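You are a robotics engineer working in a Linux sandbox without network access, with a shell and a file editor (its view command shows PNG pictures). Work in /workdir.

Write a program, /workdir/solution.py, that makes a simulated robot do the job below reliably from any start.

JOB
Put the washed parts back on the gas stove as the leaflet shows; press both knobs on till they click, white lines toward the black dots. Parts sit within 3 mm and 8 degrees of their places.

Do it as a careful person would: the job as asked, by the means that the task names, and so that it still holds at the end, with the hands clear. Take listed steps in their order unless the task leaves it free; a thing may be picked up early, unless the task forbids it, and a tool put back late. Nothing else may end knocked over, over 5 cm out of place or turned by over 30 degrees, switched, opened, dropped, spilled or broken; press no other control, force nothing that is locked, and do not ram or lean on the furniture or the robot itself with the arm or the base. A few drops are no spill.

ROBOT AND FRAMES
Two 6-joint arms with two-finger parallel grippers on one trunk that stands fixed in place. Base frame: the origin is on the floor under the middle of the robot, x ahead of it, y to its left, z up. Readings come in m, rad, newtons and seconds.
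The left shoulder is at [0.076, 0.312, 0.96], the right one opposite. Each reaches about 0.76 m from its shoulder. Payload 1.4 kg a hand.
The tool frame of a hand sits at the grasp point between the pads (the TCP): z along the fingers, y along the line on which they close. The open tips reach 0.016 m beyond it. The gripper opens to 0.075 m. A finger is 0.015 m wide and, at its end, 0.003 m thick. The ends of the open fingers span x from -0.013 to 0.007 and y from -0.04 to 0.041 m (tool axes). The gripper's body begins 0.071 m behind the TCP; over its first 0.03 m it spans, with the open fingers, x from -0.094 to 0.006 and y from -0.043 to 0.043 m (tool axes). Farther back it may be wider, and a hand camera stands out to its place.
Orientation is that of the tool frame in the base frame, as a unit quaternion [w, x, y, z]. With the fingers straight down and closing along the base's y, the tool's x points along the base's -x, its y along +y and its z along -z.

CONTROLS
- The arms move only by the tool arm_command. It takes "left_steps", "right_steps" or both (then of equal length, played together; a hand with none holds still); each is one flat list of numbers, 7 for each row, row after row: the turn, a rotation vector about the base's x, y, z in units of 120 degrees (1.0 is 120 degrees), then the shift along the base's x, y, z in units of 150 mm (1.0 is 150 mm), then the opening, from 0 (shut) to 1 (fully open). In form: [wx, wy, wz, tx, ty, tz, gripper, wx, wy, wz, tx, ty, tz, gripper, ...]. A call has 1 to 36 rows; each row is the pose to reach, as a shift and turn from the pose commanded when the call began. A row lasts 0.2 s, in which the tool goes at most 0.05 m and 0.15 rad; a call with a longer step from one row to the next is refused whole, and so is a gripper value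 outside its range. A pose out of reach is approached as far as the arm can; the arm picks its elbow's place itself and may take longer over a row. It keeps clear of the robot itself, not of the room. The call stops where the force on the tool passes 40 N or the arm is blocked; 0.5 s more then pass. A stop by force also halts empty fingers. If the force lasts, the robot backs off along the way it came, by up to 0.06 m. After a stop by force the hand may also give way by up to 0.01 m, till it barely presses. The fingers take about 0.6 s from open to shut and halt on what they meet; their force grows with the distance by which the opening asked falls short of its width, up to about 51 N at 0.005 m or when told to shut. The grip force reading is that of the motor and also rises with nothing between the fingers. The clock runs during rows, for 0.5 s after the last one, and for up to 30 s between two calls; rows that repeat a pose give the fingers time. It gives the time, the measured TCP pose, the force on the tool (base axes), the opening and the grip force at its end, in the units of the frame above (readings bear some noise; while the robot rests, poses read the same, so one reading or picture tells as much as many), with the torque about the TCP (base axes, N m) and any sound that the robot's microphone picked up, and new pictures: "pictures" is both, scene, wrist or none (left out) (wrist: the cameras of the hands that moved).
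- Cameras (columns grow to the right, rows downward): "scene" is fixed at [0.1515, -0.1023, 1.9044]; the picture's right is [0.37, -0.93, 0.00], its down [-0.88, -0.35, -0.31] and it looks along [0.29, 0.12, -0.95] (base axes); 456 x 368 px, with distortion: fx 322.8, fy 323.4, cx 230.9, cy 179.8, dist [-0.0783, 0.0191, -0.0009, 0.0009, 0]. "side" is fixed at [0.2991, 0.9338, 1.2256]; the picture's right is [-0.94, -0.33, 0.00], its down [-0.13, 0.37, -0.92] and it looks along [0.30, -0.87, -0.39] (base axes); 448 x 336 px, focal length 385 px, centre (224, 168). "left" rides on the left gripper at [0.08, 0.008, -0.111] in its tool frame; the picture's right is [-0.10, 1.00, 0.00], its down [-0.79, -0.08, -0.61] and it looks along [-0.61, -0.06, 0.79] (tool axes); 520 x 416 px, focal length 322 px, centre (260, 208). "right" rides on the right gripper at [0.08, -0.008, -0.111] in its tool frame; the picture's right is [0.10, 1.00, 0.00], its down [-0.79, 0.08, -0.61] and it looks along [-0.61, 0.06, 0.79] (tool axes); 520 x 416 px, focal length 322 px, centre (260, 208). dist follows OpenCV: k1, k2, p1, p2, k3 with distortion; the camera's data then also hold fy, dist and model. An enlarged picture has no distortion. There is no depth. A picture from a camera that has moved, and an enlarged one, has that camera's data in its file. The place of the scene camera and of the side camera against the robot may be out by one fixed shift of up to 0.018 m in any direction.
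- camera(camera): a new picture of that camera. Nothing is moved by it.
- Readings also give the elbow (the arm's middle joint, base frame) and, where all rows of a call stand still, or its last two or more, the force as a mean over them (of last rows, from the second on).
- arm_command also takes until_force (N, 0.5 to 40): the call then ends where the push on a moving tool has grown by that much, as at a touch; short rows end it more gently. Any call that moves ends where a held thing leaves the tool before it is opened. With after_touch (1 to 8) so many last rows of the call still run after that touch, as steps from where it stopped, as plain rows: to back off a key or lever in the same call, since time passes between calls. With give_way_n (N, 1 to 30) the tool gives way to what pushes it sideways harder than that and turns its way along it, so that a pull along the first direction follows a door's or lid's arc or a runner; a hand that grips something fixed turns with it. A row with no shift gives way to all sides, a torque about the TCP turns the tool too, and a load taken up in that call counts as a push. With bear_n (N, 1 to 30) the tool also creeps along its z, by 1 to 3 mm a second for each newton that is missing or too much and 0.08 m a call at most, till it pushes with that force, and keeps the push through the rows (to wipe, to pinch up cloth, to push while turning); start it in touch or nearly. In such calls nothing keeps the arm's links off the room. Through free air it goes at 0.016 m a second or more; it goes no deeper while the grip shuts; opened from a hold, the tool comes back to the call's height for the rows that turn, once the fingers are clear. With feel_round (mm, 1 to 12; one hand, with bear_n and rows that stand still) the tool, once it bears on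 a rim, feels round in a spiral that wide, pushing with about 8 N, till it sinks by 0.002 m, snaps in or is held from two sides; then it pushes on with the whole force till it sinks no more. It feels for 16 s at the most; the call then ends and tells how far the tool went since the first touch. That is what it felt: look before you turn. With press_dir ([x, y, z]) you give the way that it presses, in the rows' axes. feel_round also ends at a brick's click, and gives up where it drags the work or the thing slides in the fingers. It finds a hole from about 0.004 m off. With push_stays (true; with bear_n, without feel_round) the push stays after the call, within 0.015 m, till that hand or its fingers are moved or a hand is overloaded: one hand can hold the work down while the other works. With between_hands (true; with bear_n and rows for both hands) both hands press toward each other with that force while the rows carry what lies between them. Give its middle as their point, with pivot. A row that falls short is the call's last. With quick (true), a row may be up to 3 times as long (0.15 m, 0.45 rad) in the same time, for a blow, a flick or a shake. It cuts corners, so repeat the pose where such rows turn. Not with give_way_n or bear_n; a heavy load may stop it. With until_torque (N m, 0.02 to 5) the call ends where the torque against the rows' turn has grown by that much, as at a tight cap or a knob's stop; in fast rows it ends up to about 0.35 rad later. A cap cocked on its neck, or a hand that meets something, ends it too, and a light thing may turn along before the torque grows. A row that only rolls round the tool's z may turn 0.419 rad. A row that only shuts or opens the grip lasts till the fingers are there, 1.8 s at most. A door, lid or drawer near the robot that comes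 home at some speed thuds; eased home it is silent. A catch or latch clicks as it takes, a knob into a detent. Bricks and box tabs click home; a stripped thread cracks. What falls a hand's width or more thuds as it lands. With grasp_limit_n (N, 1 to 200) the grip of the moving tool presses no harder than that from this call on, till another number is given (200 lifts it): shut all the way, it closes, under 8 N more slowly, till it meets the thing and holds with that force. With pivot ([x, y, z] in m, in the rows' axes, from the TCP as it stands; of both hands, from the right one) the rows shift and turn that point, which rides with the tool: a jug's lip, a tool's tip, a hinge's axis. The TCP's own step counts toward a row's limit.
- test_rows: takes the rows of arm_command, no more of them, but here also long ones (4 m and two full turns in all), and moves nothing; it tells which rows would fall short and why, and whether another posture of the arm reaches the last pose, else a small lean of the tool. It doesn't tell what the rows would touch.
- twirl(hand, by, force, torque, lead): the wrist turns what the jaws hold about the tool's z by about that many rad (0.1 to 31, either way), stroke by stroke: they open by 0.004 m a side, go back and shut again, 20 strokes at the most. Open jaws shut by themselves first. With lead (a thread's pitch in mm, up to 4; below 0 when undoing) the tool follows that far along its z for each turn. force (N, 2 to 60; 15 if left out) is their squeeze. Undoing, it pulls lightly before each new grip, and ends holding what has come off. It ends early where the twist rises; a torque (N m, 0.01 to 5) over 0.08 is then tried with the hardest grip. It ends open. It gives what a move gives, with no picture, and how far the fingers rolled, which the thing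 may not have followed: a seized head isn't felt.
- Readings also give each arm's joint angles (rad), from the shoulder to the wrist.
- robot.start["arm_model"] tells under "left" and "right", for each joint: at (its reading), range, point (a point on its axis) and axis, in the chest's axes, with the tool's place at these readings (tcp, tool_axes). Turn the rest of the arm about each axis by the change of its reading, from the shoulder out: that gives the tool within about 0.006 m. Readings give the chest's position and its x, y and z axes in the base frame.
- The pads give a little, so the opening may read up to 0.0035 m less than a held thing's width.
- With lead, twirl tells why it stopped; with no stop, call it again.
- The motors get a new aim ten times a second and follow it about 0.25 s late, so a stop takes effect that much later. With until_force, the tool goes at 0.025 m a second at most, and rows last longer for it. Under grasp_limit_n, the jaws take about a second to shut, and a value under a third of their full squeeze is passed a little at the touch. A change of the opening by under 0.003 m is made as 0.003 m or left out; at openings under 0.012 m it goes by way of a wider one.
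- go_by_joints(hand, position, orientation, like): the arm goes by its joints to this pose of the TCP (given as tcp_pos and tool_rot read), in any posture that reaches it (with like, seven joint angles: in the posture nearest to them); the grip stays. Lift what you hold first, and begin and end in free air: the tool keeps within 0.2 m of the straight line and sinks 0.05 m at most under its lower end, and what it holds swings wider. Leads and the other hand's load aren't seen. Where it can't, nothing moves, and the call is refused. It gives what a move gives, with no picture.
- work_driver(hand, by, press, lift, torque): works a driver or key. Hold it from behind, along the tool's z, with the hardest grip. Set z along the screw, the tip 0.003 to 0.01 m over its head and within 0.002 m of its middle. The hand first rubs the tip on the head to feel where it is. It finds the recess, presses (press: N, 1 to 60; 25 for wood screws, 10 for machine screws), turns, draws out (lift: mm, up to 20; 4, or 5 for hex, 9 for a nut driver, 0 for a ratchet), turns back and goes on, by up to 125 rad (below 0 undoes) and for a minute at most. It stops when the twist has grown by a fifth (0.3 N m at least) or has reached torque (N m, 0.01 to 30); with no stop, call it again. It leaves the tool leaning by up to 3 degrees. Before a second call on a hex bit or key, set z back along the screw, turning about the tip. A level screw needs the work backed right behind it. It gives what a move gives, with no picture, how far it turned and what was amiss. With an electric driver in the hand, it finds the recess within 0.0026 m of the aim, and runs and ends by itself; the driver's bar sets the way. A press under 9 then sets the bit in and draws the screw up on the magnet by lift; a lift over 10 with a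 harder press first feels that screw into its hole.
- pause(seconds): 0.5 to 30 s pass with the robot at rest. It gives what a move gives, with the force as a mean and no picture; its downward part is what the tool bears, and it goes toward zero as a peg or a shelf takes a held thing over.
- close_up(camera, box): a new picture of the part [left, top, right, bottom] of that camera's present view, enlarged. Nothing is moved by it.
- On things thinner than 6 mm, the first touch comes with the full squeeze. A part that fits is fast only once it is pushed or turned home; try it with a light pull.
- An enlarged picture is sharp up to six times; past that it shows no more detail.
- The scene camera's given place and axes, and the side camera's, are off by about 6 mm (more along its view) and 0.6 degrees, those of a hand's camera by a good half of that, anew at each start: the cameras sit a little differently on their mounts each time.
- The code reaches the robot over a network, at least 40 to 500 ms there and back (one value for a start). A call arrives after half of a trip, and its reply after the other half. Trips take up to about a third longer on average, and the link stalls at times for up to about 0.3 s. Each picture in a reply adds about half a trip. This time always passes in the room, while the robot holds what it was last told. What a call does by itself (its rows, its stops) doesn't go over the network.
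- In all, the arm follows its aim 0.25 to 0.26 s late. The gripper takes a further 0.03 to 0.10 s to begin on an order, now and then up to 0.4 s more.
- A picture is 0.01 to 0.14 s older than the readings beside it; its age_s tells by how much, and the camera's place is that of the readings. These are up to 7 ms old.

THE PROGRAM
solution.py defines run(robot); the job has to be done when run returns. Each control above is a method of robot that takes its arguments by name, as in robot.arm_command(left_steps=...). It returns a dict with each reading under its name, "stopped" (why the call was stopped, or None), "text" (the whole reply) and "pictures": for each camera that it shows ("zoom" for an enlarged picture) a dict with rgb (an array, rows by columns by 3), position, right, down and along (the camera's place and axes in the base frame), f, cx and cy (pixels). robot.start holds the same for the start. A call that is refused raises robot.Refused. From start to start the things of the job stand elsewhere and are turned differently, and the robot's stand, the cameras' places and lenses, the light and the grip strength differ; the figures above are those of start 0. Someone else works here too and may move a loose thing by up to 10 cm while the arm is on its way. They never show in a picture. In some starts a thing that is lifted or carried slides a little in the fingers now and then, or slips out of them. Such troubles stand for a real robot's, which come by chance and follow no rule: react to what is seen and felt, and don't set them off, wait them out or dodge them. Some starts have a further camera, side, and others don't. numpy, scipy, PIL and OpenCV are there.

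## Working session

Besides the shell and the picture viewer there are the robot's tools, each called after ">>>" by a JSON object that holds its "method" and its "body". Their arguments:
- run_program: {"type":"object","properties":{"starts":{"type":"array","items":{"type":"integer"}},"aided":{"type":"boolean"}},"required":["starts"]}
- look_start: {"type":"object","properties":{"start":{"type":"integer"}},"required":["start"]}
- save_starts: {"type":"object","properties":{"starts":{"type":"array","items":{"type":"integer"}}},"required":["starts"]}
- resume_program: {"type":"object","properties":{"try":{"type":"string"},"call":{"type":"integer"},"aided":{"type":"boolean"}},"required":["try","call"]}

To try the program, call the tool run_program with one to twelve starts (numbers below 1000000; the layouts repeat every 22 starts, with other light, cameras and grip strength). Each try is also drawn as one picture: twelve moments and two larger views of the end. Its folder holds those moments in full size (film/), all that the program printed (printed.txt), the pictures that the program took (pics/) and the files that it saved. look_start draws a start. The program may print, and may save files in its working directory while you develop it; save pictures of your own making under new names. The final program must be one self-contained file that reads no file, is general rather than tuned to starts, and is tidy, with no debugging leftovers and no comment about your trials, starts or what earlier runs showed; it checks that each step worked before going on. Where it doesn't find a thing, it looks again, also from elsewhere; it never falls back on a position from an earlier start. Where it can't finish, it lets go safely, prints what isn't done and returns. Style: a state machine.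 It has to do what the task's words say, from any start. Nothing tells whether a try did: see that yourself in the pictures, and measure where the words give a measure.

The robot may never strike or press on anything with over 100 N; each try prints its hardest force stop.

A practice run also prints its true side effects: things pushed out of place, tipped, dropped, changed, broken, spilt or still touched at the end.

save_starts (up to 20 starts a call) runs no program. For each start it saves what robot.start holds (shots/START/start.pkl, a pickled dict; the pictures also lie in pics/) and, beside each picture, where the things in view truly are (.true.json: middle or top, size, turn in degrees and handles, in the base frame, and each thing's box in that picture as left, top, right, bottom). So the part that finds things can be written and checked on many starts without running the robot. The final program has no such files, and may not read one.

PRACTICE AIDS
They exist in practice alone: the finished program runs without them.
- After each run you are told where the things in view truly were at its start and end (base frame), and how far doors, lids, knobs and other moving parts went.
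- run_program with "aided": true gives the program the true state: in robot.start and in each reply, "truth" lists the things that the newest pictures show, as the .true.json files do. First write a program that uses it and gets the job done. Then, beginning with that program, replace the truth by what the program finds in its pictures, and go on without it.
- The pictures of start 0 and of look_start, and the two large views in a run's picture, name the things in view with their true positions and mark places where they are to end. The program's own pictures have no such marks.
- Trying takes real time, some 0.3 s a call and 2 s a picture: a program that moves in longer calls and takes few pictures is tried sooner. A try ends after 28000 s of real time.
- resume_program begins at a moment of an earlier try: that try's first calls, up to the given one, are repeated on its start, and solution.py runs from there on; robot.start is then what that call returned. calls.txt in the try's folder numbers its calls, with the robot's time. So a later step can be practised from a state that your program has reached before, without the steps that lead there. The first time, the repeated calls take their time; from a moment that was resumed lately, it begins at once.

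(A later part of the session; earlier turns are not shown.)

```bash
cd /workdir && cat src/a_head.py src/b_shape.py src/c_models.py
```

```text
"""Put the washed parts back on a two-burner gas stove, in the order of its leaflet."""
import itertools
from dataclasses import dataclass, field
from functools import cached_property, lru_cache

import cv2
import numpy as np
from scipy.spatial import ConvexHull, cKDTree
from scipy.spatial.transform import Rotation

cv2.setNumThreads(1)

MM = 0.001
DEG = np.pi / 180
UP = np.array([0.0, 0.0, 1.0])


# ---------------------------------------------------------------- poses (4 x 4 matrices)

def pose(position=(0, 0, 0), rotation=None):
    T = np.eye(4)
    T[:3, 3] = position
    if rotation is not None:
        T[:3, :3] = rotation
    return T


def turn(vector):
    return cv2.Rodrigues(np.asarray(vector, float))[0]


def turn_of(R):
    return Rotation.from_matrix(R[:3, :3]).as_rotvec()


def about_z(angle):
    return turn([0, 0, angle])


def inverse(T):
    return pose(-T[:3, :3].T @ T[:3, 3], T[:3, :3].T)


def apply(T, points):
    """Points carried by a pose, or by each pose of a stack."""
    origin = T[:3, 3] if T.ndim == 2 else T[:, None, :3, 3]
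    return np.asarray(points) @ np.swapaxes(T[..., :3, :3], -1, -2) + origin


def nudged(T, step):
    """T shifted by step[:3] and turned by step[3:] about its own origin, in world axes."""
    moved = shifted(T, step[..., :3])
    moved[..., :3, :3] = Rotation.from_rotvec(step[..., 3:]).as_matrix() @ T[..., :3, :3]
    return moved


def shifted(T, shift):
    moved = T.copy()
    moved[..., :3, 3] += shift
    return moved


def blend(A, B, share):
    return nudged(A, share * difference(B, A))


def difference(A, B):
    """The step that nudges B into A."""
    return np.r_[A[:3, 3] - B[:3, 3], turn_of(A[:3, :3] @ B[:3, :3].T)]


def wrap(angle, period=2 * np.pi):
    return (angle + period / 2) % period - period / 2


def yaw_of(T):
    return np.arctan2(T[1, 0] - T[0, 1], T[0, 0] + T[1, 1])


def tilt_of(T):
    return np.arccos(np.clip(T[2, 2], -1, 1))


def length(vector):
    return float(np.linalg.norm(vector))


def lever(offset):
    """Turns a small step about one point into the same step about a point at this offset."""
    matrix = np.eye(6)
    matrix[:3, 3:] = np.cross(np.eye(3), offset).T
    return matrix


def spread(xy, z, tilt, yaw):
    """Standard deviations of a pose, from millimetres and degrees."""
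    return np.array([xy * MM, xy * MM, z * MM, tilt * DEG, tilt * DEG, yaw * DEG])


# ---------------------------------------------------------------- shapes

def lattice(xs, ys, levels, step=1.5):
    """Points that fill a rectangle at each of the levels."""
    xs, ys = (np.linspace(a, b, int(np.ceil((b - a) / step)) + 1) for a, b in (xs, ys))
    return np.stack(np.meshgrid(xs, ys, levels), -1).reshape(-1, 3)


class Shape:
    """A rigid thing as edges to look for and solids that hide them. Built in millimetres."""

    def __init__(self, step=2.0):
        self.step = step
        self.points = np.zeros((0, 3))
        self.tangents = np.zeros((0, 3))
        self.faces = np.zeros((0, 3))
        self.walls = []
        self.cylinders = []
        self.hulls = []

    def _add(self, points, tangents):
        self.points = np.vstack([self.points, points * MM])
        self.tangents = np.vstack([self.tangents, tangents])

    def ring(self, radius, z, at=(0, 0), step=None):
        count = max(16, int(2 * np.pi * radius / (step or self.step)))
        a = np.arange(count) * 2 * np.pi / count
        c, s = np.cos(a), np.sin(a)
        self._add(np.c_[at[0] + radius * c, at[1] + radius * s, z + 0 * a], np.c_[-s, c, 0 * a])

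    def line(self, start, end, step=None):
        start, run = np.array(start, float), np.subtract(end, start)
        count = max(2, int(length(run) / (step or self.step)))
        shares = (np.arange(count)[:, None] + 0.5) / count
        self._add(start + shares * run, np.tile(run / length(run), (count, 1)))

    def outline(self, corners, step=None):
        for start, end in zip(corners, corners[1:] + corners[:1]):
            self.line(start, end, step)

    def cylinder(self, radius, low, high, at=(0, 0), rims="both", step=None):
        self.cylinders.append(np.r_[np.array([*at, radius, low, high]) * MM, 1])
        self.walls.append((np.array(at) * MM, radius * MM,
                           np.linspace(low, high, max(4, int((high - low) / (step or self.step)) + 2))[1:-1] * MM))
        for z in {"both": (low, high), "top": (high,), "bottom": (low,)}[rims]:
            self.ring(radius, z, at, step)
        spots = lattice((-radius, radius), (-radius, radius), (low, high))
        spots = spots[np.hypot(spots[:, 0], spots[:, 1]) <= radius]
        self.faces = np.vstack([self.faces, (spots + (*at, 0)) * MM])

    def bore(self, radius, low, high, at=(0, 0)):
        self.cylinders.append(np.r_[np.array([*at, radius, low, high]) * MM, -1])

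    def hull(self, corners):
        planes = ConvexHull(np.array(corners) * MM).equations
        self.hulls.append(np.unique(planes.round(7), axis=0))

    def box(self, xs, ys, zs, quarter=0, edges="xyz"):
        R = about_z(quarter * np.pi / 2)
        corners = [np.array(c) for c in itertools.product(xs, ys, zs)]
        self.hull([R @ c for c in corners])
        self.faces = np.vstack([self.faces, lattice(xs, ys, zs) @ R.T * MM])
        for a, b in itertools.combinations(corners, 2):
            along = np.flatnonzero(a != b)
            if len(along) == 1 and "xyz"[along[0]] in edges:
                self.line(R @ a, R @ b)

    @cached_property
    def cloud(self):
        """Points all over the shape, closely spaced."""
        return np.vstack([self.points, self.faces])

    @cached_property
    def sparse_cloud(self):
        return self.cloud[np.unique(np.round(self.cloud / (8 * MM)), axis=0, return_index=True)[1]]

    def edges(self, eye):
        """Edge points and their tangents that can be seen from the eye, in the shape's frame."""
        points, tangents = [self.points], [self.tangents]
        for at, radius, heights in self.walls:
            away = eye[:2] - at
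            if length(away) > 1.5 * radius:
                for side in (-1, 1):
                    a = np.arctan2(away[1], away[0]) + side * np.arccos(radius / length(away))
                    points.append(np.c_[np.tile(at + radius * np.array([np.cos(a), np.sin(a)]), (len(heights), 1)), heights])
                    tangents.append(np.tile(UP, (len(heights), 1)))
        points, tangents = np.vstack(points), np.vstack(tangents)
        clear = ~self.hides(points, eye, margin=-0.12 * MM)
        return points[clear], tangents[clear]

    def hides(self, points, eye, margin=0.0):
        """Which points lie inside or behind the solids, grown by the margin."""
        rays = eye - points
        reach = np.linalg.norm(rays, axis=1)
        rays = rays / reach[:, None] + 1e-9
        through = np.zeros(len(points))
        for x, y, radius, low, high, sign in self.cylinders:
            levels = (np.array([[low - margin], [high + margin]]) - points[:, 2]) / rays[:, 2]
            flat = points[:, :2] - (x, y)
            a = np.sum(rays[:, :2] ** 2, 1)
            b = np.sum(flat * rays[:, :2], 1) / a
            half = np.sqrt(np.maximum(b * b - (np.sum(flat ** 2, 1) - (radius + sign * margin) ** 2) / a, 0))
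            enter = np.maximum(np.maximum(levels.min(0), -b - half), 0)
            through += sign * np.maximum(np.minimum(np.minimum(levels.max(0), half - b), reach) - enter, 0)
        for planes in self.hulls:
            rate = rays @ planes[:, :3].T
            cross = (margin - planes[:, 3] - points @ planes[:, :3].T) / rate
            enter = np.maximum(np.where(rate < 0, cross, 0).max(1), 0)
            through += np.maximum(np.minimum(np.where(rate > 0, cross, np.inf).min(1), reach) - enter, 0)
        return through > 0.05 * MM

# ---------------------------------------------------------------- the stove, its parts and the hand
# The stove's frame lies on its top between the burners, with x toward the back.
# A part's frame has the stove's axes when the part is in its place.

TABLE_HEIGHT = 0.74
STOVE_HEIGHT = 65 * MM
BOARD_HEIGHT = 12 * MM
PLATE = [(-160, -190, 0), (100, -190, 0), (100, 190, 0), (-160, 190, 0)]
BOARD = [(-165, -105, 0), (165, -105, 0), (165, 105, 0), (-165, 105, 0)]
SOCKET = [(-48, 27, 8), (-8, 27, 8), (-8, 67, 8), (-48, 67, 8)]
BURNER_Y, STEM_X, FOOT = 92, -122, 68


def stove_shape():
    shape = Shape(3)
    shape.outline(PLATE, 6)
    for y, pin_x in ((BURNER_Y, -42), (-BURNER_Y, -34)):
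        for i, j in itertools.product((-1, 1), repeat=2):
            shape.ring(5.25, 0, (i * FOOT, y + j * FOOT))
        shape.ring(57.5, 0, (0, y), 5)
        for radius, z, x, dy in ((12.65, 0, 0, 0), (4.4, 0, -95, 0), (12.5, 0.5, STEM_X, 0),
                                 (3.6, 0, -112.2, 26.2), (2.7, 0, -133.6, 25.3)):
            shape.ring(radius, z, (x, y + dy))
        shape.cylinder(2.5, 0, 24, (pin_x, y), "top", 2)
        shape.cylinder(2.75, 0.5, 15, (STEM_X, y), "top", 2)
    return shape


def board_shape():
    shape = Shape(6)
    for a, b in zip(np.array(BOARD), np.roll(BOARD, -1, 0)):
        shape.line(a + 0.07 * (b - a), b + 0.07 * (a - b))
    shape.outline(SOCKET, 3)
    return shape


def body_shape(radius, bare=False):
    shape = Shape(1.5)
    shape.cylinder(12, -21, 0, rims="bottom")
    shape.cylinder(radius, 0, 8.7)
    shape.cylinder(12.4, 8.7, 17.1)
    shape.bore(8.7, 8.7, 17.1)
    shape.ring(11.5, 18)
    shape.ring(8.7, 18)
    if not bare:
        shape.box((-radius - 17, -radius + 1.2), (-8, 8), (0, 4.8))
        shape.ring(3.85, 4.8, (-radius - 9, 0))
    return shape


def crown_shape(radius):
    shape = Shape(1.5)
    shape.cylinder(radius, 0, 15.8)
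    shape.bore(13.5, 0, 15.8)
    shape.ring(13.5, 15.8)
    shape.ring(13.5, 0)
    return shape


def cap_shape(radius):
    shape = Shape(1.5)
    shape.cylinder(radius, 0, 6.6)
    shape.cylinder(12.5, -7, 0, rims="bottom")
    return shape


def knob_shape(bare=False):
    shape = Shape(1.2)
    shape.cylinder(18, 0, 8.7)
    shape.box((-18, 18), (-4.35, 4.35), (8.7, 24))
    if not bare:
        shape.outline([(0.8, -2.6, 24), (17.6, -2.6, 24), (17.6, 2.6, 24), (0.8, 2.6, 24)])
    return shape


def support_shape():
    shape = Shape(4)
    for quarter in range(4):
        shape.box((FOOT - 3.7, FOOT + 3.7), (-FOOT - 3.7, FOOT + 3.7), (14, 22), quarter, "y")
        shape.box((62, 72), (-2.6, 2.6), (22, 58), quarter, "z")
        shape.box((34, 72), (-2.6, 2.6), (48, 58), quarter)
        shape.cylinder(4.7, 0, 14, about_z(quarter * np.pi / 2)[:2, :2] @ [FOOT, FOOT], "bottom", 2)
    return shape


@lru_cache(64)
def finger_edges(opening):
    """The edges of both fingers that the hand's camera sees, in the tool frame."""
    corners = np.array([(-9.0, 0.2, 13.9), (-58.2, 3.3, -38.6), (3.8, 1.0, 19.1), (4.2, 3.6, 18.8),
                        (4.1, 4.8, 12.7), (4.2, 8.6, -9.3), (4.4, 26.7, -53.0)])
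    shape = Shape()
    for side in (-1, 1):
        placed = (corners + (0, opening / 2, 0)) * (1, side, 1)
        for a, b, step in ((0, 1, 2.4), (0, 2, 2.2), (2, 3, 0.6), (3, 4, 1.0), (4, 5, 1.4), (5, 6, 2.0)):
            shape.line(placed[a], placed[b], step)
    return shape


FINGER_SECTIONS = np.array([  # z, x from and to, thickness
    (16, -7, 6, 3), (6, -14, 7, 5), (-10, -31, 7, 9), (-39, -58, 7, 20), (-71, -88, 7, 30)])


@lru_cache(64)
def hand_screen(opening):
    """The solids of a hand that hide things from its own camera."""
    shape = Shape()
    for side in (-1, 1):
        shape.hull([(x, side * (opening / 2 + y), z + 2)
                    for z, x0, x1, thickness in FINGER_SECTIONS for x in (x0, x1) for y in (0, thickness)])
    shape.hull(list(itertools.product((-94, 6), (-55, 55), (-110, -60))))
    return shape


@lru_cache(64)
def hand_cloud(opening):
    """Points on the underside of a hand, its camera included, that could touch something."""
    points = []
    for z in (16, 13, 10, 6, 1, -4, -10, -17, -24, -31, -39, -49, -60, -71):
        x0, x1, thickness = (np.interp(-z, -FINGER_SECTIONS[:, 0], FINGER_SECTIONS[:, k]) for k in (1, 2, 3))
        for side in (-1, 1):
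            points += [(x, side * (opening / 2 + y), z) for x in np.linspace(x0, x1, 4) for y in (0.5, thickness)]
    points += list(lattice((-94, 6), (-45, 45), (-71, -101), 25))
    points += list(lattice((72, 98), (-20, 20), (-100, -130), 14))
    points += list(lattice((20, 60), (-15, 15), (-112,), 15))
    return np.array(points) * MM


@dataclass(frozen=True)
class Grip:
    """A family of ways to hold a part, in millimetres and degrees."""
    spot: tuple                 # where the fingers go, with x along the hand's heading
    width: float
    opening: float
    headings: tuple = tuple(range(0, 360, 10))
    by_tips: bool = True        # the lowest corner of the tips goes to the spot, else the pads' middle
    cost: float = 0.0

    def tool(self, heading, lean):
        """The tool's pose in the part's frame."""
        R = turn([0, -lean * DEG, 0]) @ np.diag([-1.0, 1.0, -1.0])
        point = (np.clip(0.4 * lean, -6, 5), 0, 16) if self.by_tips else (0, 0, 0)
        return pose(rotation=about_z(heading * DEG)) @ pose((self.spot - R @ point) * MM, R)


@dataclass(frozen=True, eq=False)
class Kind:
    name: str
    shape: Shape
    core: Shape                 # the shape without what tells its yaw
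    radius: float
    period: float               # the turn after which it looks the same; 0 if it is round
    grips: tuple
    seat: tuple                 # its place against its burner's middle
    entry: float                # how far above its place it first touches


def body_kind(size, radius):
    return Kind(f"{size} burner body", body_shape(radius), body_shape(radius, True), (radius + 17) * MM, 2 * np.pi,
                (Grip((0, 0, 10.5), 24.8, 46),), (0, 0, 0), 24 * MM)


def crown_kind(size, radius):
    shape = crown_shape(radius)
    grips = (Grip((0, 0, 4), 2 * radius, min(75, 2 * radius + 20)),
             Grip((0, 0, 7), 2 * radius, 2 * radius + 10, cost=0.6))
    return Kind(f"{size} burner crown", shape, shape, radius * MM, 0, grips, (0, 0, 8.7 * MM), 9.3 * MM)


def cap_kind(size, radius):
    shape = cap_shape(radius)
    grips = (Grip((0, 0, -2), 2 * radius, min(75, 2 * radius + 20)),
             Grip((0, 0, -0.5), 2 * radius, 2 * radius + 10, cost=0.6))
    return Kind(f"{size} burner cap", shape, shape, radius * MM, 0, grips, (0, 0, 24.5 * MM), 7 * MM)


BODIES = body_kind("large", 33), body_kind("small", 25)
CROWNS = crown_kind("large", 29), crown_kind("small", 21)
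CAPS = cap_kind("large", 30), cap_kind("small", 22)
SUPPORT = Kind("pan support", support_shape(), support_shape(), 100 * MM, np.pi / 2,
               (Grip((-64, 0, 51), 5.2, 30, (0, 90, 180, 270), by_tips=False),), (0, 0, -8 * MM), 8 * MM)
KNOB = Kind("gas knob", knob_shape(), knob_shape(True), 18 * MM, 2 * np.pi,
            (Grip((-2, 0, 10.5), 8.7, 30, (0, 180)), Grip((0, 0, 4), 36, 54, (90, 270), cost=0.8)),
            (STEM_X * MM, 0, 1 * MM), 14 * MM)
LEAFLET = BODIES, CROWNS, CAPS, (SUPPORT, SUPPORT), (KNOB, KNOB)    # each step: left burner, right burner
STOVE, BOARD_EDGES = stove_shape(), board_shape()
```

```bash
cd /workdir && cat src/d_vision.py src/e_terrain.py src/f_arm.py
```

```text
# ---------------------------------------------------------------- seeing

COLOUR_MIX = np.array([[1, 1, 1], [2.2, 0, -2.2], [-1.2, 2.4, -1.2]], np.float32) / 3


class View:
    """One picture, its camera's pose in the world, and what stands in front of the camera."""

    def __init__(self, picture, correction=np.eye(4), screens=()):
        u, _, v = np.linalg.svd(np.stack([picture["right"], picture["down"], picture["along"]], 1))
        self.reported = pose(picture["position"], u @ v)
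        self.camera = correction @ self.reported
        self.focal = picture["f"]
        self.centre = np.array([picture["cx"], picture["cy"]]) - 0.5
        self.rgb = np.asarray(picture["rgb"])
        self.size = np.array(self.rgb.shape[1::-1])
        self.screens = list(screens)
        self._slopes = {}
        self._fields = {}

    @property
    def eye(self):
        return self.camera[:3, 3]

    def project(self, points):
        local = (points - self.eye) @ self.camera[:3, :3]
        return self.focal * local[..., :2] / np.maximum(local[..., 2:], 0.01) + self.centre

    def ray(self, pixel):
        direction = self.camera[:3, :3] @ np.r_[(pixel - self.centre) / self.focal, 1]
        return direction / length(direction)

    def on_level(self, pixel, z):
        ray = self.ray(pixel)
        return self.eye + ray * (z - self.eye[2]) / ray[2]

    def inside(self, pixels, border=3):
        return np.all((pixels > border) & (pixels < self.size - 1 - border), -1)

    def scale(self, point):
        """Pixels per metre at a point."""
        return self.focal / max((point - self.eye) @ self.camera[:3, 2], 0.03)

    def slopes(self, blur):
        """Colour gradients along the columns and the rows, scaled by the picture's own grain."""
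        if blur not in self._slopes:
            colours = cv2.GaussianBlur(np.log(self.rgb + np.float32(25)) @ COLOUR_MIX.T, (0, 0), blur)
            du, dv = (cv2.Sobel(colours, -1, *order) / 8 for order in ((1, 0), (0, 1)))
            grain = np.median(np.sqrt(np.sum(du[::3, ::3] ** 2 + dv[::3, ::3] ** 2, 2)))
            unit = 2.0 * grain + 0.006 / blur
            self._slopes[blur] = du / unit, dv / unit
        return self._slopes[blur]

    def field(self, shrink):
        """Edge directions as doubled angles, smoothed and thinned out by a whole factor."""
        if shrink not in self._fields:
            du, dv = self.slopes(1.0 if shrink < 3 else 1.6)
            uu, vv, uv = np.sum(du * du, 2), np.sum(dv * dv, 2), np.sum(du * dv, 2)
            directions = np.dstack([uu - vv, 2 * uv]) / (uu + vv + 2.0)[..., None]
            smooth = cv2.GaussianBlur(directions, (0, 0), 0.7 * shrink)
            self._fields[shrink] = np.ascontiguousarray(smooth[::shrink, ::shrink]) * max(1.0, 0.45 * shrink)
        return self._fields[shrink]

    def visible_edges(self, shape, T):
        """A shape's edge points and tangents, in its own frame, that this picture should show."""
        points, tangents = shape.edges(apply(inverse(T), self.eye))
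        world = apply(T, points)
        keep = self.inside(self.project(world)) & ((world - self.eye) @ self.camera[:3, 2] > 0.03)
        for screen, place, margin in self.screens:
            back = inverse(place)
            keep[keep] = ~screen.hides(apply(back, world[keep]), apply(back, self.eye), margin)
        return points[keep], tangents[keep]

    def trace(self, T, points, tangents):
        """Pixels of edge points and the edges' normals there."""
        pixels = self.project(apply(T, points))
        run = self.project(apply(T, points + 0.1 * MM * tangents)) - pixels
        return pixels, np.c_[-run[:, 1], run[:, 0]] / (np.linalg.norm(run, axis=1)[:, None] + 1e-12)

    def profiles(self, pixels, normals, offsets, blur):
        """How strong an edge of the right direction is at each offset along each normal."""
        spots = (pixels[:, None] + offsets[:, None] * normals[:, None]).astype(np.float32)
        du, dv = (cv2.remap(s, spots, None, cv2.INTER_LINEAR) for s in self.slopes(blur))
        nu, nv = normals[:, 0, None, None], normals[:, 1, None, None]
        across, along = np.sum((du * nu + dv * nv) ** 2, 2), np.sum((dv * nu - du * nv) ** 2, 2)
        return np.sqrt(np.maximum(across - 3 * along, 0))

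    def nearest_edges(self, pixels, normals, window):
        """Offset to the most likely edge along each normal, and the faith in it from 0 to 1."""
        stride = max(0.75, window / 8)
        offsets = np.arange(-int(window / stride) - 2, int(window / stride) + 3) * stride
        strength = self.profiles(pixels, normals, offsets, 1.0 if window < 12 else 1.6)
        before, middle, after = strength[:, :-2], strength[:, 1:-1], strength[:, 2:]
        peaks = (middle > before) & (middle >= after)
        exact = offsets[1:-1] + stride * np.where(peaks, 0.5 * (after - before) / (2 * middle - before - after + 1e-9), 0)
        faith = peaks * middle ** 2 / (middle ** 2 + 1.5) * np.exp(-2.0 * (exact / window) ** 2)
        best = np.arange(len(pixels)), np.argmax(faith * (middle + 1e-6) ** 0.25, 1)
        return exact[best], faith[best]


@dataclass
class Fit:
    pose: np.ndarray
    score: float = 0.0          # share of the expected edges that are really there
    merit: float = 0.0          # millimetres of edge explained, less a toll for all that is expected
    information: np.ndarray = field(default_factory=lambda: np.zeros((6, 6)))

    @property
    def covariance(self):
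        return np.linalg.inv(self.information + np.diag(spread(50, 50, 30, 30) ** -2))


def refine(shape, start, views, sigma, prior=None, window=3 * MM, rounds=9):
    """Pull a shape's edges onto the pictures' edges, held to the prior pose by sigma."""
    T, prior = start, start if prior is None else prior
    stiffness = np.diag(sigma ** -2.0) if sigma.ndim == 1 else np.linalg.inv(sigma)
    for index in range(rounds):
        if index % 3 == 0:
            samples = [view.visible_edges(shape, T) for view in views]
        information, pull, seen = np.zeros((6, 6)), np.zeros(6), []
        for view, (points, tangents) in zip(views, samples):
            if len(points) < 8:
                continue
            scale = view.scale(apply(T, points.mean(0)))
            finest = max(1.6, 0.45 * MM * scale)
            widest = max(finest, window * scale)
            width = widest * (finest / widest) ** min(1.0, index / max(rounds - 3, 1))
            pixels, normals = view.trace(T, points, tangents)
            offsets, faith = view.nearest_edges(pixels, normals, width)
            world = apply(T, points)
            local = (world - view.eye) @ view.camera[:3, :3]
            rate = np.c_[normals, -np.sum(normals * local[:, :2], 1) / local[:, 2]] * view.focal / local[:, 2:]
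            rate = rate @ view.camera[:3, :3].T
            jacobian = np.c_[rate, np.cross(world - T[:3, 3], rate)]
            weights = faith / (0.3 * width) ** 2 * min(1.0, 60 / len(points))
            information += jacobian.T @ (weights[:, None] * jacobian)
            pull += jacobian.T @ (weights * offsets)
            seen.append((pixels / (scale * MM), faith))
        if not seen:
            return Fit(T)
        T = nudged(T, np.linalg.solve(information + stiffness, pull + stiffness @ difference(prior, T)))
    shares = np.concatenate([edge_shares(spots) for spots, _ in seen])
    faith = np.concatenate([faith for _, faith in seen])
    return Fit(T, float(faith.mean()), float(shares @ (faith - 0.3)), information)


def edge_shares(spots, blur=1.3):
    """The length of edge that each spot stands for, where edges that coincide count once."""
    pairs = cKDTree(spots).query_pairs(3 * blur, output_type="ndarray")
    nearness = np.exp(-0.5 * np.sum((spots[pairs[:, 0]] - spots[pairs[:, 1]]) ** 2, 1) / blur ** 2)
    return blur * np.sqrt(2 * np.pi) / (1 + np.bincount(pairs.ravel(), np.repeat(nearness, 2), len(spots)))


def best_fit(shape, starts, views, sigma, window, prior=None):
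    fits = [refine(shape, T, views, sigma, prior, window) for T in starts]
    return max(fits, key=lambda fit: fit.merit, default=Fit(np.eye(4)))


def polish(shape, fit, views, sigma, hop, tries, prior=None):
    """Shake a fit out of a near miss: restart it from random poses that look much the same."""
    for step in np.random.default_rng(0).normal(size=(tries, 6)) * hop:
        start = nudged(fit.pose, step)
        for _, shift in best_shifts(shape, start, views[0], 3 * hop[0], 1.2 * MM):
            other = refine(shape, swung(start, views[0], shift), views, sigma, prior, 2 * MM)
            fit = other if other.merit > fit.merit else fit
    return fit


def best_shifts(shape, T, view, reach, cell, count=1):
    """Slide a shape's outline over a picture: the best (score, pixel shift) pairs."""
    points, tangents = view.visible_edges(shape, T)
    if len(points) < 12:
        return []
    scale = view.scale(apply(T, points.mean(0)))
    shrink = int(np.clip(round(cell * scale), 1, 12))
    pixels, normals = view.trace(T, points, tangents)
    cells = np.round(pixels / shrink).astype(int)
    low = cells.min(0)
    stencil = np.zeros((*(cells.max(0) - low + 1)[::-1], 2), np.float32)
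    doubled = np.c_[normals[:, 0] ** 2 - normals[:, 1] ** 2, 2 * normals[:, 0] * normals[:, 1]]
    np.add.at(stencil, (cells[:, 1] - low[1], cells[:, 0] - low[0]), doubled / len(cells))
    radius = min(int(reach * scale / shrink) + 1, int(view.size[0] / shrink))
    padded = cv2.copyMakeBorder(view.field(shrink), *[radius] * 4, cv2.BORDER_CONSTANT)
    area = padded[low[1]:low[1] + stencil.shape[0] + 2 * radius, low[0]:low[0] + stencil.shape[1] + 2 * radius]
    scores = cv2.matchTemplate(area, stencil, cv2.TM_CCORR)
    found = []
    for _ in range(count):
        _, score, _, at = cv2.minMaxLoc(scores)
        found.append((score, (np.array(at) - radius) * shrink))
        cv2.circle(scores, at, 4, -1.0, -1)
    return found


def swung(T, view, shift):
    """A pose turned about the camera so that its picture moves by the pixel shift."""
    pixel = np.clip(view.project(T[:3, 3]), 0, view.size)
    R = turn(np.cross(view.ray(pixel), view.ray(pixel + shift)))
    return pose(view.eye - R @ view.eye, R) @ T

# ---------------------------------------------------------------- room to move

class Terrain:
    """A map of heights over the table, for finding how near points come to anything on it."""
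    CELL = 2 * MM
    CORNER = np.array([0.1, -0.9])
    SIZE = (500, 900)
    RADII = np.array([0, 1, 2, 3, 5, 8, 12])

    def __init__(self, level):
        self.heights = np.full(self.SIZE, level, np.float32)

    def cells(self, points):
        index = np.rint((points[..., :2] - self.CORNER) / self.CELL).astype(int)
        return np.clip(index[..., 0], 0, self.SIZE[0] - 1), np.clip(index[..., 1], 0, self.SIZE[1] - 1)

    def add_slab(self, corners):
        mask = np.zeros(self.SIZE, np.uint8)
        cv2.fillConvexPoly(mask, np.stack(self.cells(corners)[::-1], 1).astype(np.int32), 1)
        np.maximum(self.heights, corners[:, 2].max(), out=self.heights, where=mask > 0)

    def add_cloud(self, points):
        np.maximum.at(self.heights, self.cells(points), points[:, 2])

    @cached_property
    def grown(self):
        """The heights with everything made wider by each of the radii."""
        return np.dstack([cv2.dilate(self.heights, cv2.getStructuringElement(cv2.MORPH_ELLIPSE, (2 * r + 1,) * 2))
                          for r in self.RADII])

    def clearance(self, points):
        """The least distance to the terrain over each set of points; below zero if inside it."""
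        above = points[..., 2:] - self.grown[self.cells(points)]
        return np.maximum(above, np.where(self.RADII > 0, (self.RADII - 0.5) * self.CELL, -1)).min((-1, -2))

    def lift(self, points):
        """How far each set of points has to rise to be over all that is near it."""
        return (self.grown[(*self.cells(points), -1)] - points[..., 2]).max(-1)

    def drop(self, points):
        """How far the points can fall, edges of the terrain not counted."""
        shrunk = cv2.erode(self.heights, np.ones((7, 7), np.uint8))
        return float((points[:, 2] - shrunk[self.cells(points)]).min())


# ---------------------------------------------------------------- the arms

class Posture:
    """The joints of an arm that put its tool at a pose, or at each pose of a stack."""
    UPPER_ARM, FOREARM, FULL_STRETCH = 0.264, np.hypot(0.245, 0.06), 0.506

    def __init__(self, base, T):
        self.base, self.tool = base, T
        x, y, z = (T[..., :3, k] for k in range(3))
        self.wrist = T[..., :3, 3] - 0.044 * x - 0.1663 * z
        away = self.wrist - base
        self.azimuth = np.arctan2(away[..., 1], away[..., 0])
        self.out = np.stack([np.cos(self.azimuth), np.sin(self.azimuth), 0 * self.azimuth], -1)
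        self.across = np.cross(UP, self.out)
        self.side = np.arcsin(np.clip(np.sum(z * self.across, -1), -1, 1))
        self.pitch = np.arctan2(np.sum(z * self.out, -1), -z[..., 2])
        self.hinge = self.in_plane(self.pitch)
        self.roll = np.arctan2(np.sum(self.hinge * y, -1), -np.sum(self.hinge * x, -1))
        radial = np.hypot(away[..., 0], away[..., 1]) - 0.02 - 0.074 * np.sin(self.pitch)
        height = away[..., 2] + 0.074 * np.cos(self.pitch)
        self.stretch = np.hypot(radial, height)
        self.rise = np.arctan2(height, radial)
        self.upper_rise = self.rise + self.corner(self.UPPER_ARM, self.FOREARM)
        self.bend = self.rise - self.corner(self.FOREARM, self.UPPER_ARM) - np.arctan2(0.06, 0.245) + np.pi / 2 - self.pitch

    def in_plane(self, rise):
        return np.cos(rise)[..., None] * self.out + np.sin(rise)[..., None] * UP

    def corner(self, near, far):
        return np.arccos(np.clip((near ** 2 + self.stretch ** 2 - far ** 2) / (2 * near * self.stretch), -1, 1))

    def strain(self):
        """Zero for an easy posture, about one for each limit that is near, infinite beyond one."""
        nearness = np.stack([(self.stretch - 0.45) / (self.FULL_STRETCH - 0.45), (0.26 - self.stretch) / 0.06,
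                             (abs(self.roll) - 1.5) / 0.47, (abs(self.bend) - 1.2) / 0.22, (abs(self.side) - 0.6) / 0.6])
        return np.where(nearness.max(0) > 1, np.inf, np.sum(np.maximum(nearness, 0) ** 3, 0))

    def error_rates(self):
        """How the tool's true pose departs from the reading for each unit of each known kind of error."""
        tcp, R = self.tool[..., :3, 3], self.tool[..., :3, :3]
        shoulder = self.base + 0.02 * self.out
        level = [0 * tcp + axis for axis in np.eye(3)]
        pitches = [shoulder, shoulder + self.UPPER_ARM * self.in_plane(self.upper_rise),
                   shoulder + self.stretch[..., None] * self.in_plane(self.rise)]
        loaded = [(point, self.across) for point in pitches] + [(self.wrist, self.hinge)]
        weight = tcp + R @ (-0.044, 0, -0.11)

        def swing(point, axis):
            return np.concatenate([np.cross(axis, tcp - point), axis], -1)

        def slide(axis):
            return np.concatenate([axis, 0 * axis], -1)

        rates = [swing(*joint) for joint in loaded + [(self.wrist, R[..., 2])]]
        rates += [swing(point, axis) * np.sum(np.cross(UP, weight - point) * axis, -1)[..., None] / 0.4 for point, axis in loaded]
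        for point, axes in ((self.base, level), (tcp, [R[..., k] for k in range(3)]), (tcp, level)):
            rates += [slide(axis) for axis in axes] + [swing(point, axis) for axis in axes]
        return np.stack(rates, -1)


def wrist_rotation(azimuth, pitch, side, roll):
    return Rotation.from_euler("ZYX", [azimuth, -pitch, side]).as_matrix() @ np.diag([-1.0, 1.0, -1.0]) @ about_z(roll)


def facing(position, heading, lean):
    """A tool pose with level jaws and fingers that lean toward the heading."""
    return pose(position, wrist_rotation(heading, lean, 0, 0))


class Calibration:
    """Learns from landmarks how an arm's true pose differs from its readings (a Kalman filter).

    The errors are offsets and sag of the joints, a shift and turn of the arm's base and of its tool,
    and play, which holds only until the arm has moved on.
    """
    PLAY = spread(1.0, 0.6, 0.15, 0.2)

    def __init__(self, base):
        self.base = base
        self.errors = np.r_[np.zeros(5), np.full(4, 0.5 * DEG), np.zeros(18)]
        self.doubt = np.diag(np.r_[np.array([1.2, 1.2, 2.5, 1.5, 1.5, 0.4, 0.4, 0.4, 0.4]) * DEG,
                                   spread(20, 25, 1.5, 1.2), spread(3, 3, 0.5, 1.2), self.PLAY] ** 2)

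    def true(self, reading):
        return nudged(reading, Posture(self.base, reading).error_rates() @ self.errors)

    def reading(self, true, rounds=3):
        reading = true
        for _ in range(rounds):
            reading = nudged(true, -Posture(self.base, reading).error_rates() @ self.errors)
        return reading

    def covariance(self, reading):
        rates = Posture(self.base, reading).error_rates()
        return rates @ self.doubt @ rates.T

    def forget_play(self, distance):
        keep = np.r_[np.ones(21), np.full(6, np.exp(-distance / 0.15))]
        self.errors *= keep
        self.doubt *= np.outer(keep, keep)
        self.doubt[21:, 21:] += np.diag(self.PLAY ** 2) * (1 - keep[-1] ** 2)

    def learn(self, reading, true, noise):
        rates = Posture(self.base, reading).error_rates()
        gain = self.doubt @ rates.T @ np.linalg.inv(rates @ self.doubt @ rates.T + noise)
        self.errors += gain @ (difference(true, reading) - rates @ self.errors)
        self.doubt -= gain @ rates @ self.doubt
        self.doubt = (self.doubt + self.doubt.T) / 2


class Arm:
    """One arm. Poses given to it and by it are true poses in the world, not readings."""
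    ROW_SHIFT, ROW_TURN = 0.04, 0.13

    def __init__(self, robot, name):
        self.robot, self.name = robot, name
        self.sign = 1 if name == "left" else -1
        self.base = np.array(robot.start["chest position"]) + (0.06, 0.3 * self.sign, 0)
        self.calibration = Calibration(self.base)
        self.reading = None
        self.take(robot.start)
        self.command = self.reading
        self.opening = 75.0
        self.lens = View(robot.start["pictures"][name], inverse(self.reading))
        self.mount = np.eye(4)

    def take(self, reply):
        w, x, y, z = reply[f"{self.name}_tool_rot"]
        before, self.reading = self.reading, pose(reply[f"{self.name}_tcp_pos"], Rotation.from_quat([x, y, z, w]).as_matrix())
        if before is not None:
            step = difference(self.reading, before)
            self.calibration.forget_play(length(step[:3]) + 0.15 * length(step[3:]))
        self.reply = reply
        self.width = reply[f"{self.name}_grip_width"] / MM
        self.force = np.array(reply[f"{self.name}_contact_force"])

    @property
    def tool(self):
        return self.calibration.true(self.reading)

    def strain(self, tools):
        return Posture(self.base, self.calibration.reading(tools, 1)).strain()

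    # -- moving

    def play(self, commands, opening=None, **options):
        """Send poses as rows. Returns why the arm stopped short, or None."""
        self.opening = self.opening if opening is None else opening
        while commands:
            rows = []
            for command in commands[:36]:
                step = difference(command, self.command)
                if length(step[3:]) > 2.0:
                    break
                rows.append([*step[3:] / (120 * DEG), *step[:3] / 0.15, min(self.opening / 75, 1.0)])
            self.take(self.robot.arm_command(**{f"{self.name}_steps": np.ravel(rows).tolist()}, **options))
            self.command, commands = commands[len(rows) - 1], commands[len(rows):]
            if self.reply["stopped"] or length(self.command[:3, 3] - self.reading[:3, 3]) > 0.015:
                self.command = self.reading
                return self.reply["stopped"] or "fell short"
        return None

    def rows(self, start, end, pace):
        step = difference(end, start)
        count = int(np.ceil(max(length(step[:3]) / pace, length(step[3:]) / self.ROW_TURN, 1)))
        return [blend(start, end, (k + 1) / count) for k in range(count)]

    def within_reach(self, reading):
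        """The pose leaned and drawn back toward the shoulder as far as it has to be."""
        for _ in range(2):
            posture = Posture(self.base, reading)
            too_far = max(posture.stretch - Posture.FULL_STRETCH - 0.003, 0) / np.cos(posture.rise)
            reading = nudged(reading, np.r_[-too_far * posture.out, -max(posture.bend - 1.43, 0) * posture.across])
        return reading

    def move(self, *tools, pace=0.02, opening=None, **options):
        """Go through poses in straight lines, resting at each."""
        commands = [self.command]
        for tool in tools:
            commands += self.rows(commands[-1], self.within_reach(self.calibration.reading(tool)), pace)
            commands.append(commands[-1])
        return self.play(commands[1:], opening, **options)

    def settle(self, tool, tolerance=0.6 * MM, tries=6):
        """Correct the command until the soft joints really rest at the pose."""
        for _ in range(tries):
            miss = difference(self.calibration.reading(tool), self.reading)
            if length(miss[:3]) < tolerance and length(miss[3:]) < 0.6 * DEG:
                return
            if self.play(self.rows(self.command, nudged(self.command, miss), 0.01)):
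                return

    def grip(self, opening, **options):
        self.play([self.command] * 4, opening, **options)

    def travel(self, goal, terrain, load=np.zeros((0, 3)), opening=None, **options):
        """Go to a pose in an arch over the terrain, with the points of what the hand carries."""
        points = np.vstack([hand_cloud(round(max(self.width, opening or 0))), load])
        ends = self.command, self.within_reach(self.calibration.reading(goal))
        angles = [np.array([p.azimuth, p.pitch, p.side, p.roll]) for p in (Posture(self.base, end) for end in ends)]
        run = ends[1][:3, 3] - ends[0][:3, 3]
        count = int(max(length(run) / 0.03, length(angles[1] - angles[0]) / 0.11)) + 2
        shares = np.linspace(0, 1, count)
        path = np.array([pose(ends[0][:3, 3] + s * run, wrist_rotation(*(angles[0] + s * (angles[1] - angles[0])))) for s in shares])
        for _ in range(3):
            lifts = np.maximum(terrain.lift(apply(self.calibration.true(path), points)) + 12 * MM, 0)
            path[:, 2, 3] = arch(path[:, 2, 3] + lifts)
            path = np.array([self.within_reach(T) for T in path])
        commands = [self.command]
        for index, command in enumerate([*path, ends[1]]):
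            gap = difference(command, commands[-1])
            if length(gap) > 1e-4:
                commands += self.rows(commands[-1], command, self.ROW_SHIFT)
                if index in (0, count - 1):
                    commands.append(command)
        return self.play(commands[1:] + [ends[1]], opening, **options)

    # -- seeing

    def aim(self, views, screens=()):
        """Place pictures just taken by the hand's camera in the world, behind the hand and other screens."""
        tool = self.tool
        for view in views:
            view.camera = tool @ self.mount @ inverse(self.reading) @ view.reported
            view.screens = [(hand_screen(round(self.width)), tool, 1.5 * MM), *screens]
        return views

    def picture(self):
        return self.reply.get("pictures", {}).get(self.name) or self.robot.camera(camera=self.name)["pictures"][self.name]

    def close_up(self, points):
        """An enlarged picture of the region that holds these points of the world."""
        lens = self.lens
        pixels = lens.project(apply(inverse(self.tool @ self.mount), points))
        half = lens.size / 2 * np.clip((np.ptp(pixels, axis=0) / lens.size).max(), 1 / 6, 1)
        middle = np.clip((pixels.min(0) + pixels.max(0)) / 2, half, lens.size - half)
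        return self.robot.close_up(camera=self.name, box=np.r_[middle - half, middle + half].tolist())["pictures"]["zoom"]

    def learn(self, landmark, seen, covariance):
        """Take into account that a landmark of known pose was seen elsewhere."""
        tool = self.tool
        carry = lever(tool[:3, 3] - landmark[:3, 3])
        self.calibration.learn(self.reading, landmark @ inverse(seen) @ tool, carry @ covariance @ carry.T)

    def doubt_at(self, point):
        """Covariance of the pose in which the camera sees a thing at this point."""
        carry = lever(point - self.tool[:3, 3])
        return carry @ self.calibration.covariance(self.reading) @ carry.T

    def find_mount(self, pictures):
        """Learn how the camera really sits from where it sees the open fingers."""
        fingers = finger_edges(round(self.width))
        views = [View(picture, inverse(self.reading)) for picture in pictures]
        starts = []
        for depth in (0.93, 0.965, 1.0, 1.035, 1.07):
            T = pose(views[0].eye * (1 - depth))
            starts += [pose(swung(T, views[0], shift)[:3, 3]) for _, shift in best_shifts(fingers, T, views[0], 10 * MM, 0.5 * MM)]
        fit = max((refine(fingers, T, views, spread(5, 5, 0.4, 0.4), np.eye(4), 1.5 * MM) for T in starts), key=lambda f: f.score)
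        if fit.score > 0.45:
            self.mount = inverse(fit.pose)
        return fit.score > 0.45


def arch(heights):
    """The lowest profile without a dip that stays above the heights."""
    rising = np.maximum.accumulate(heights)
    falling = np.maximum.accumulate(heights[::-1])[::-1]
    return np.minimum(rising, falling)
```

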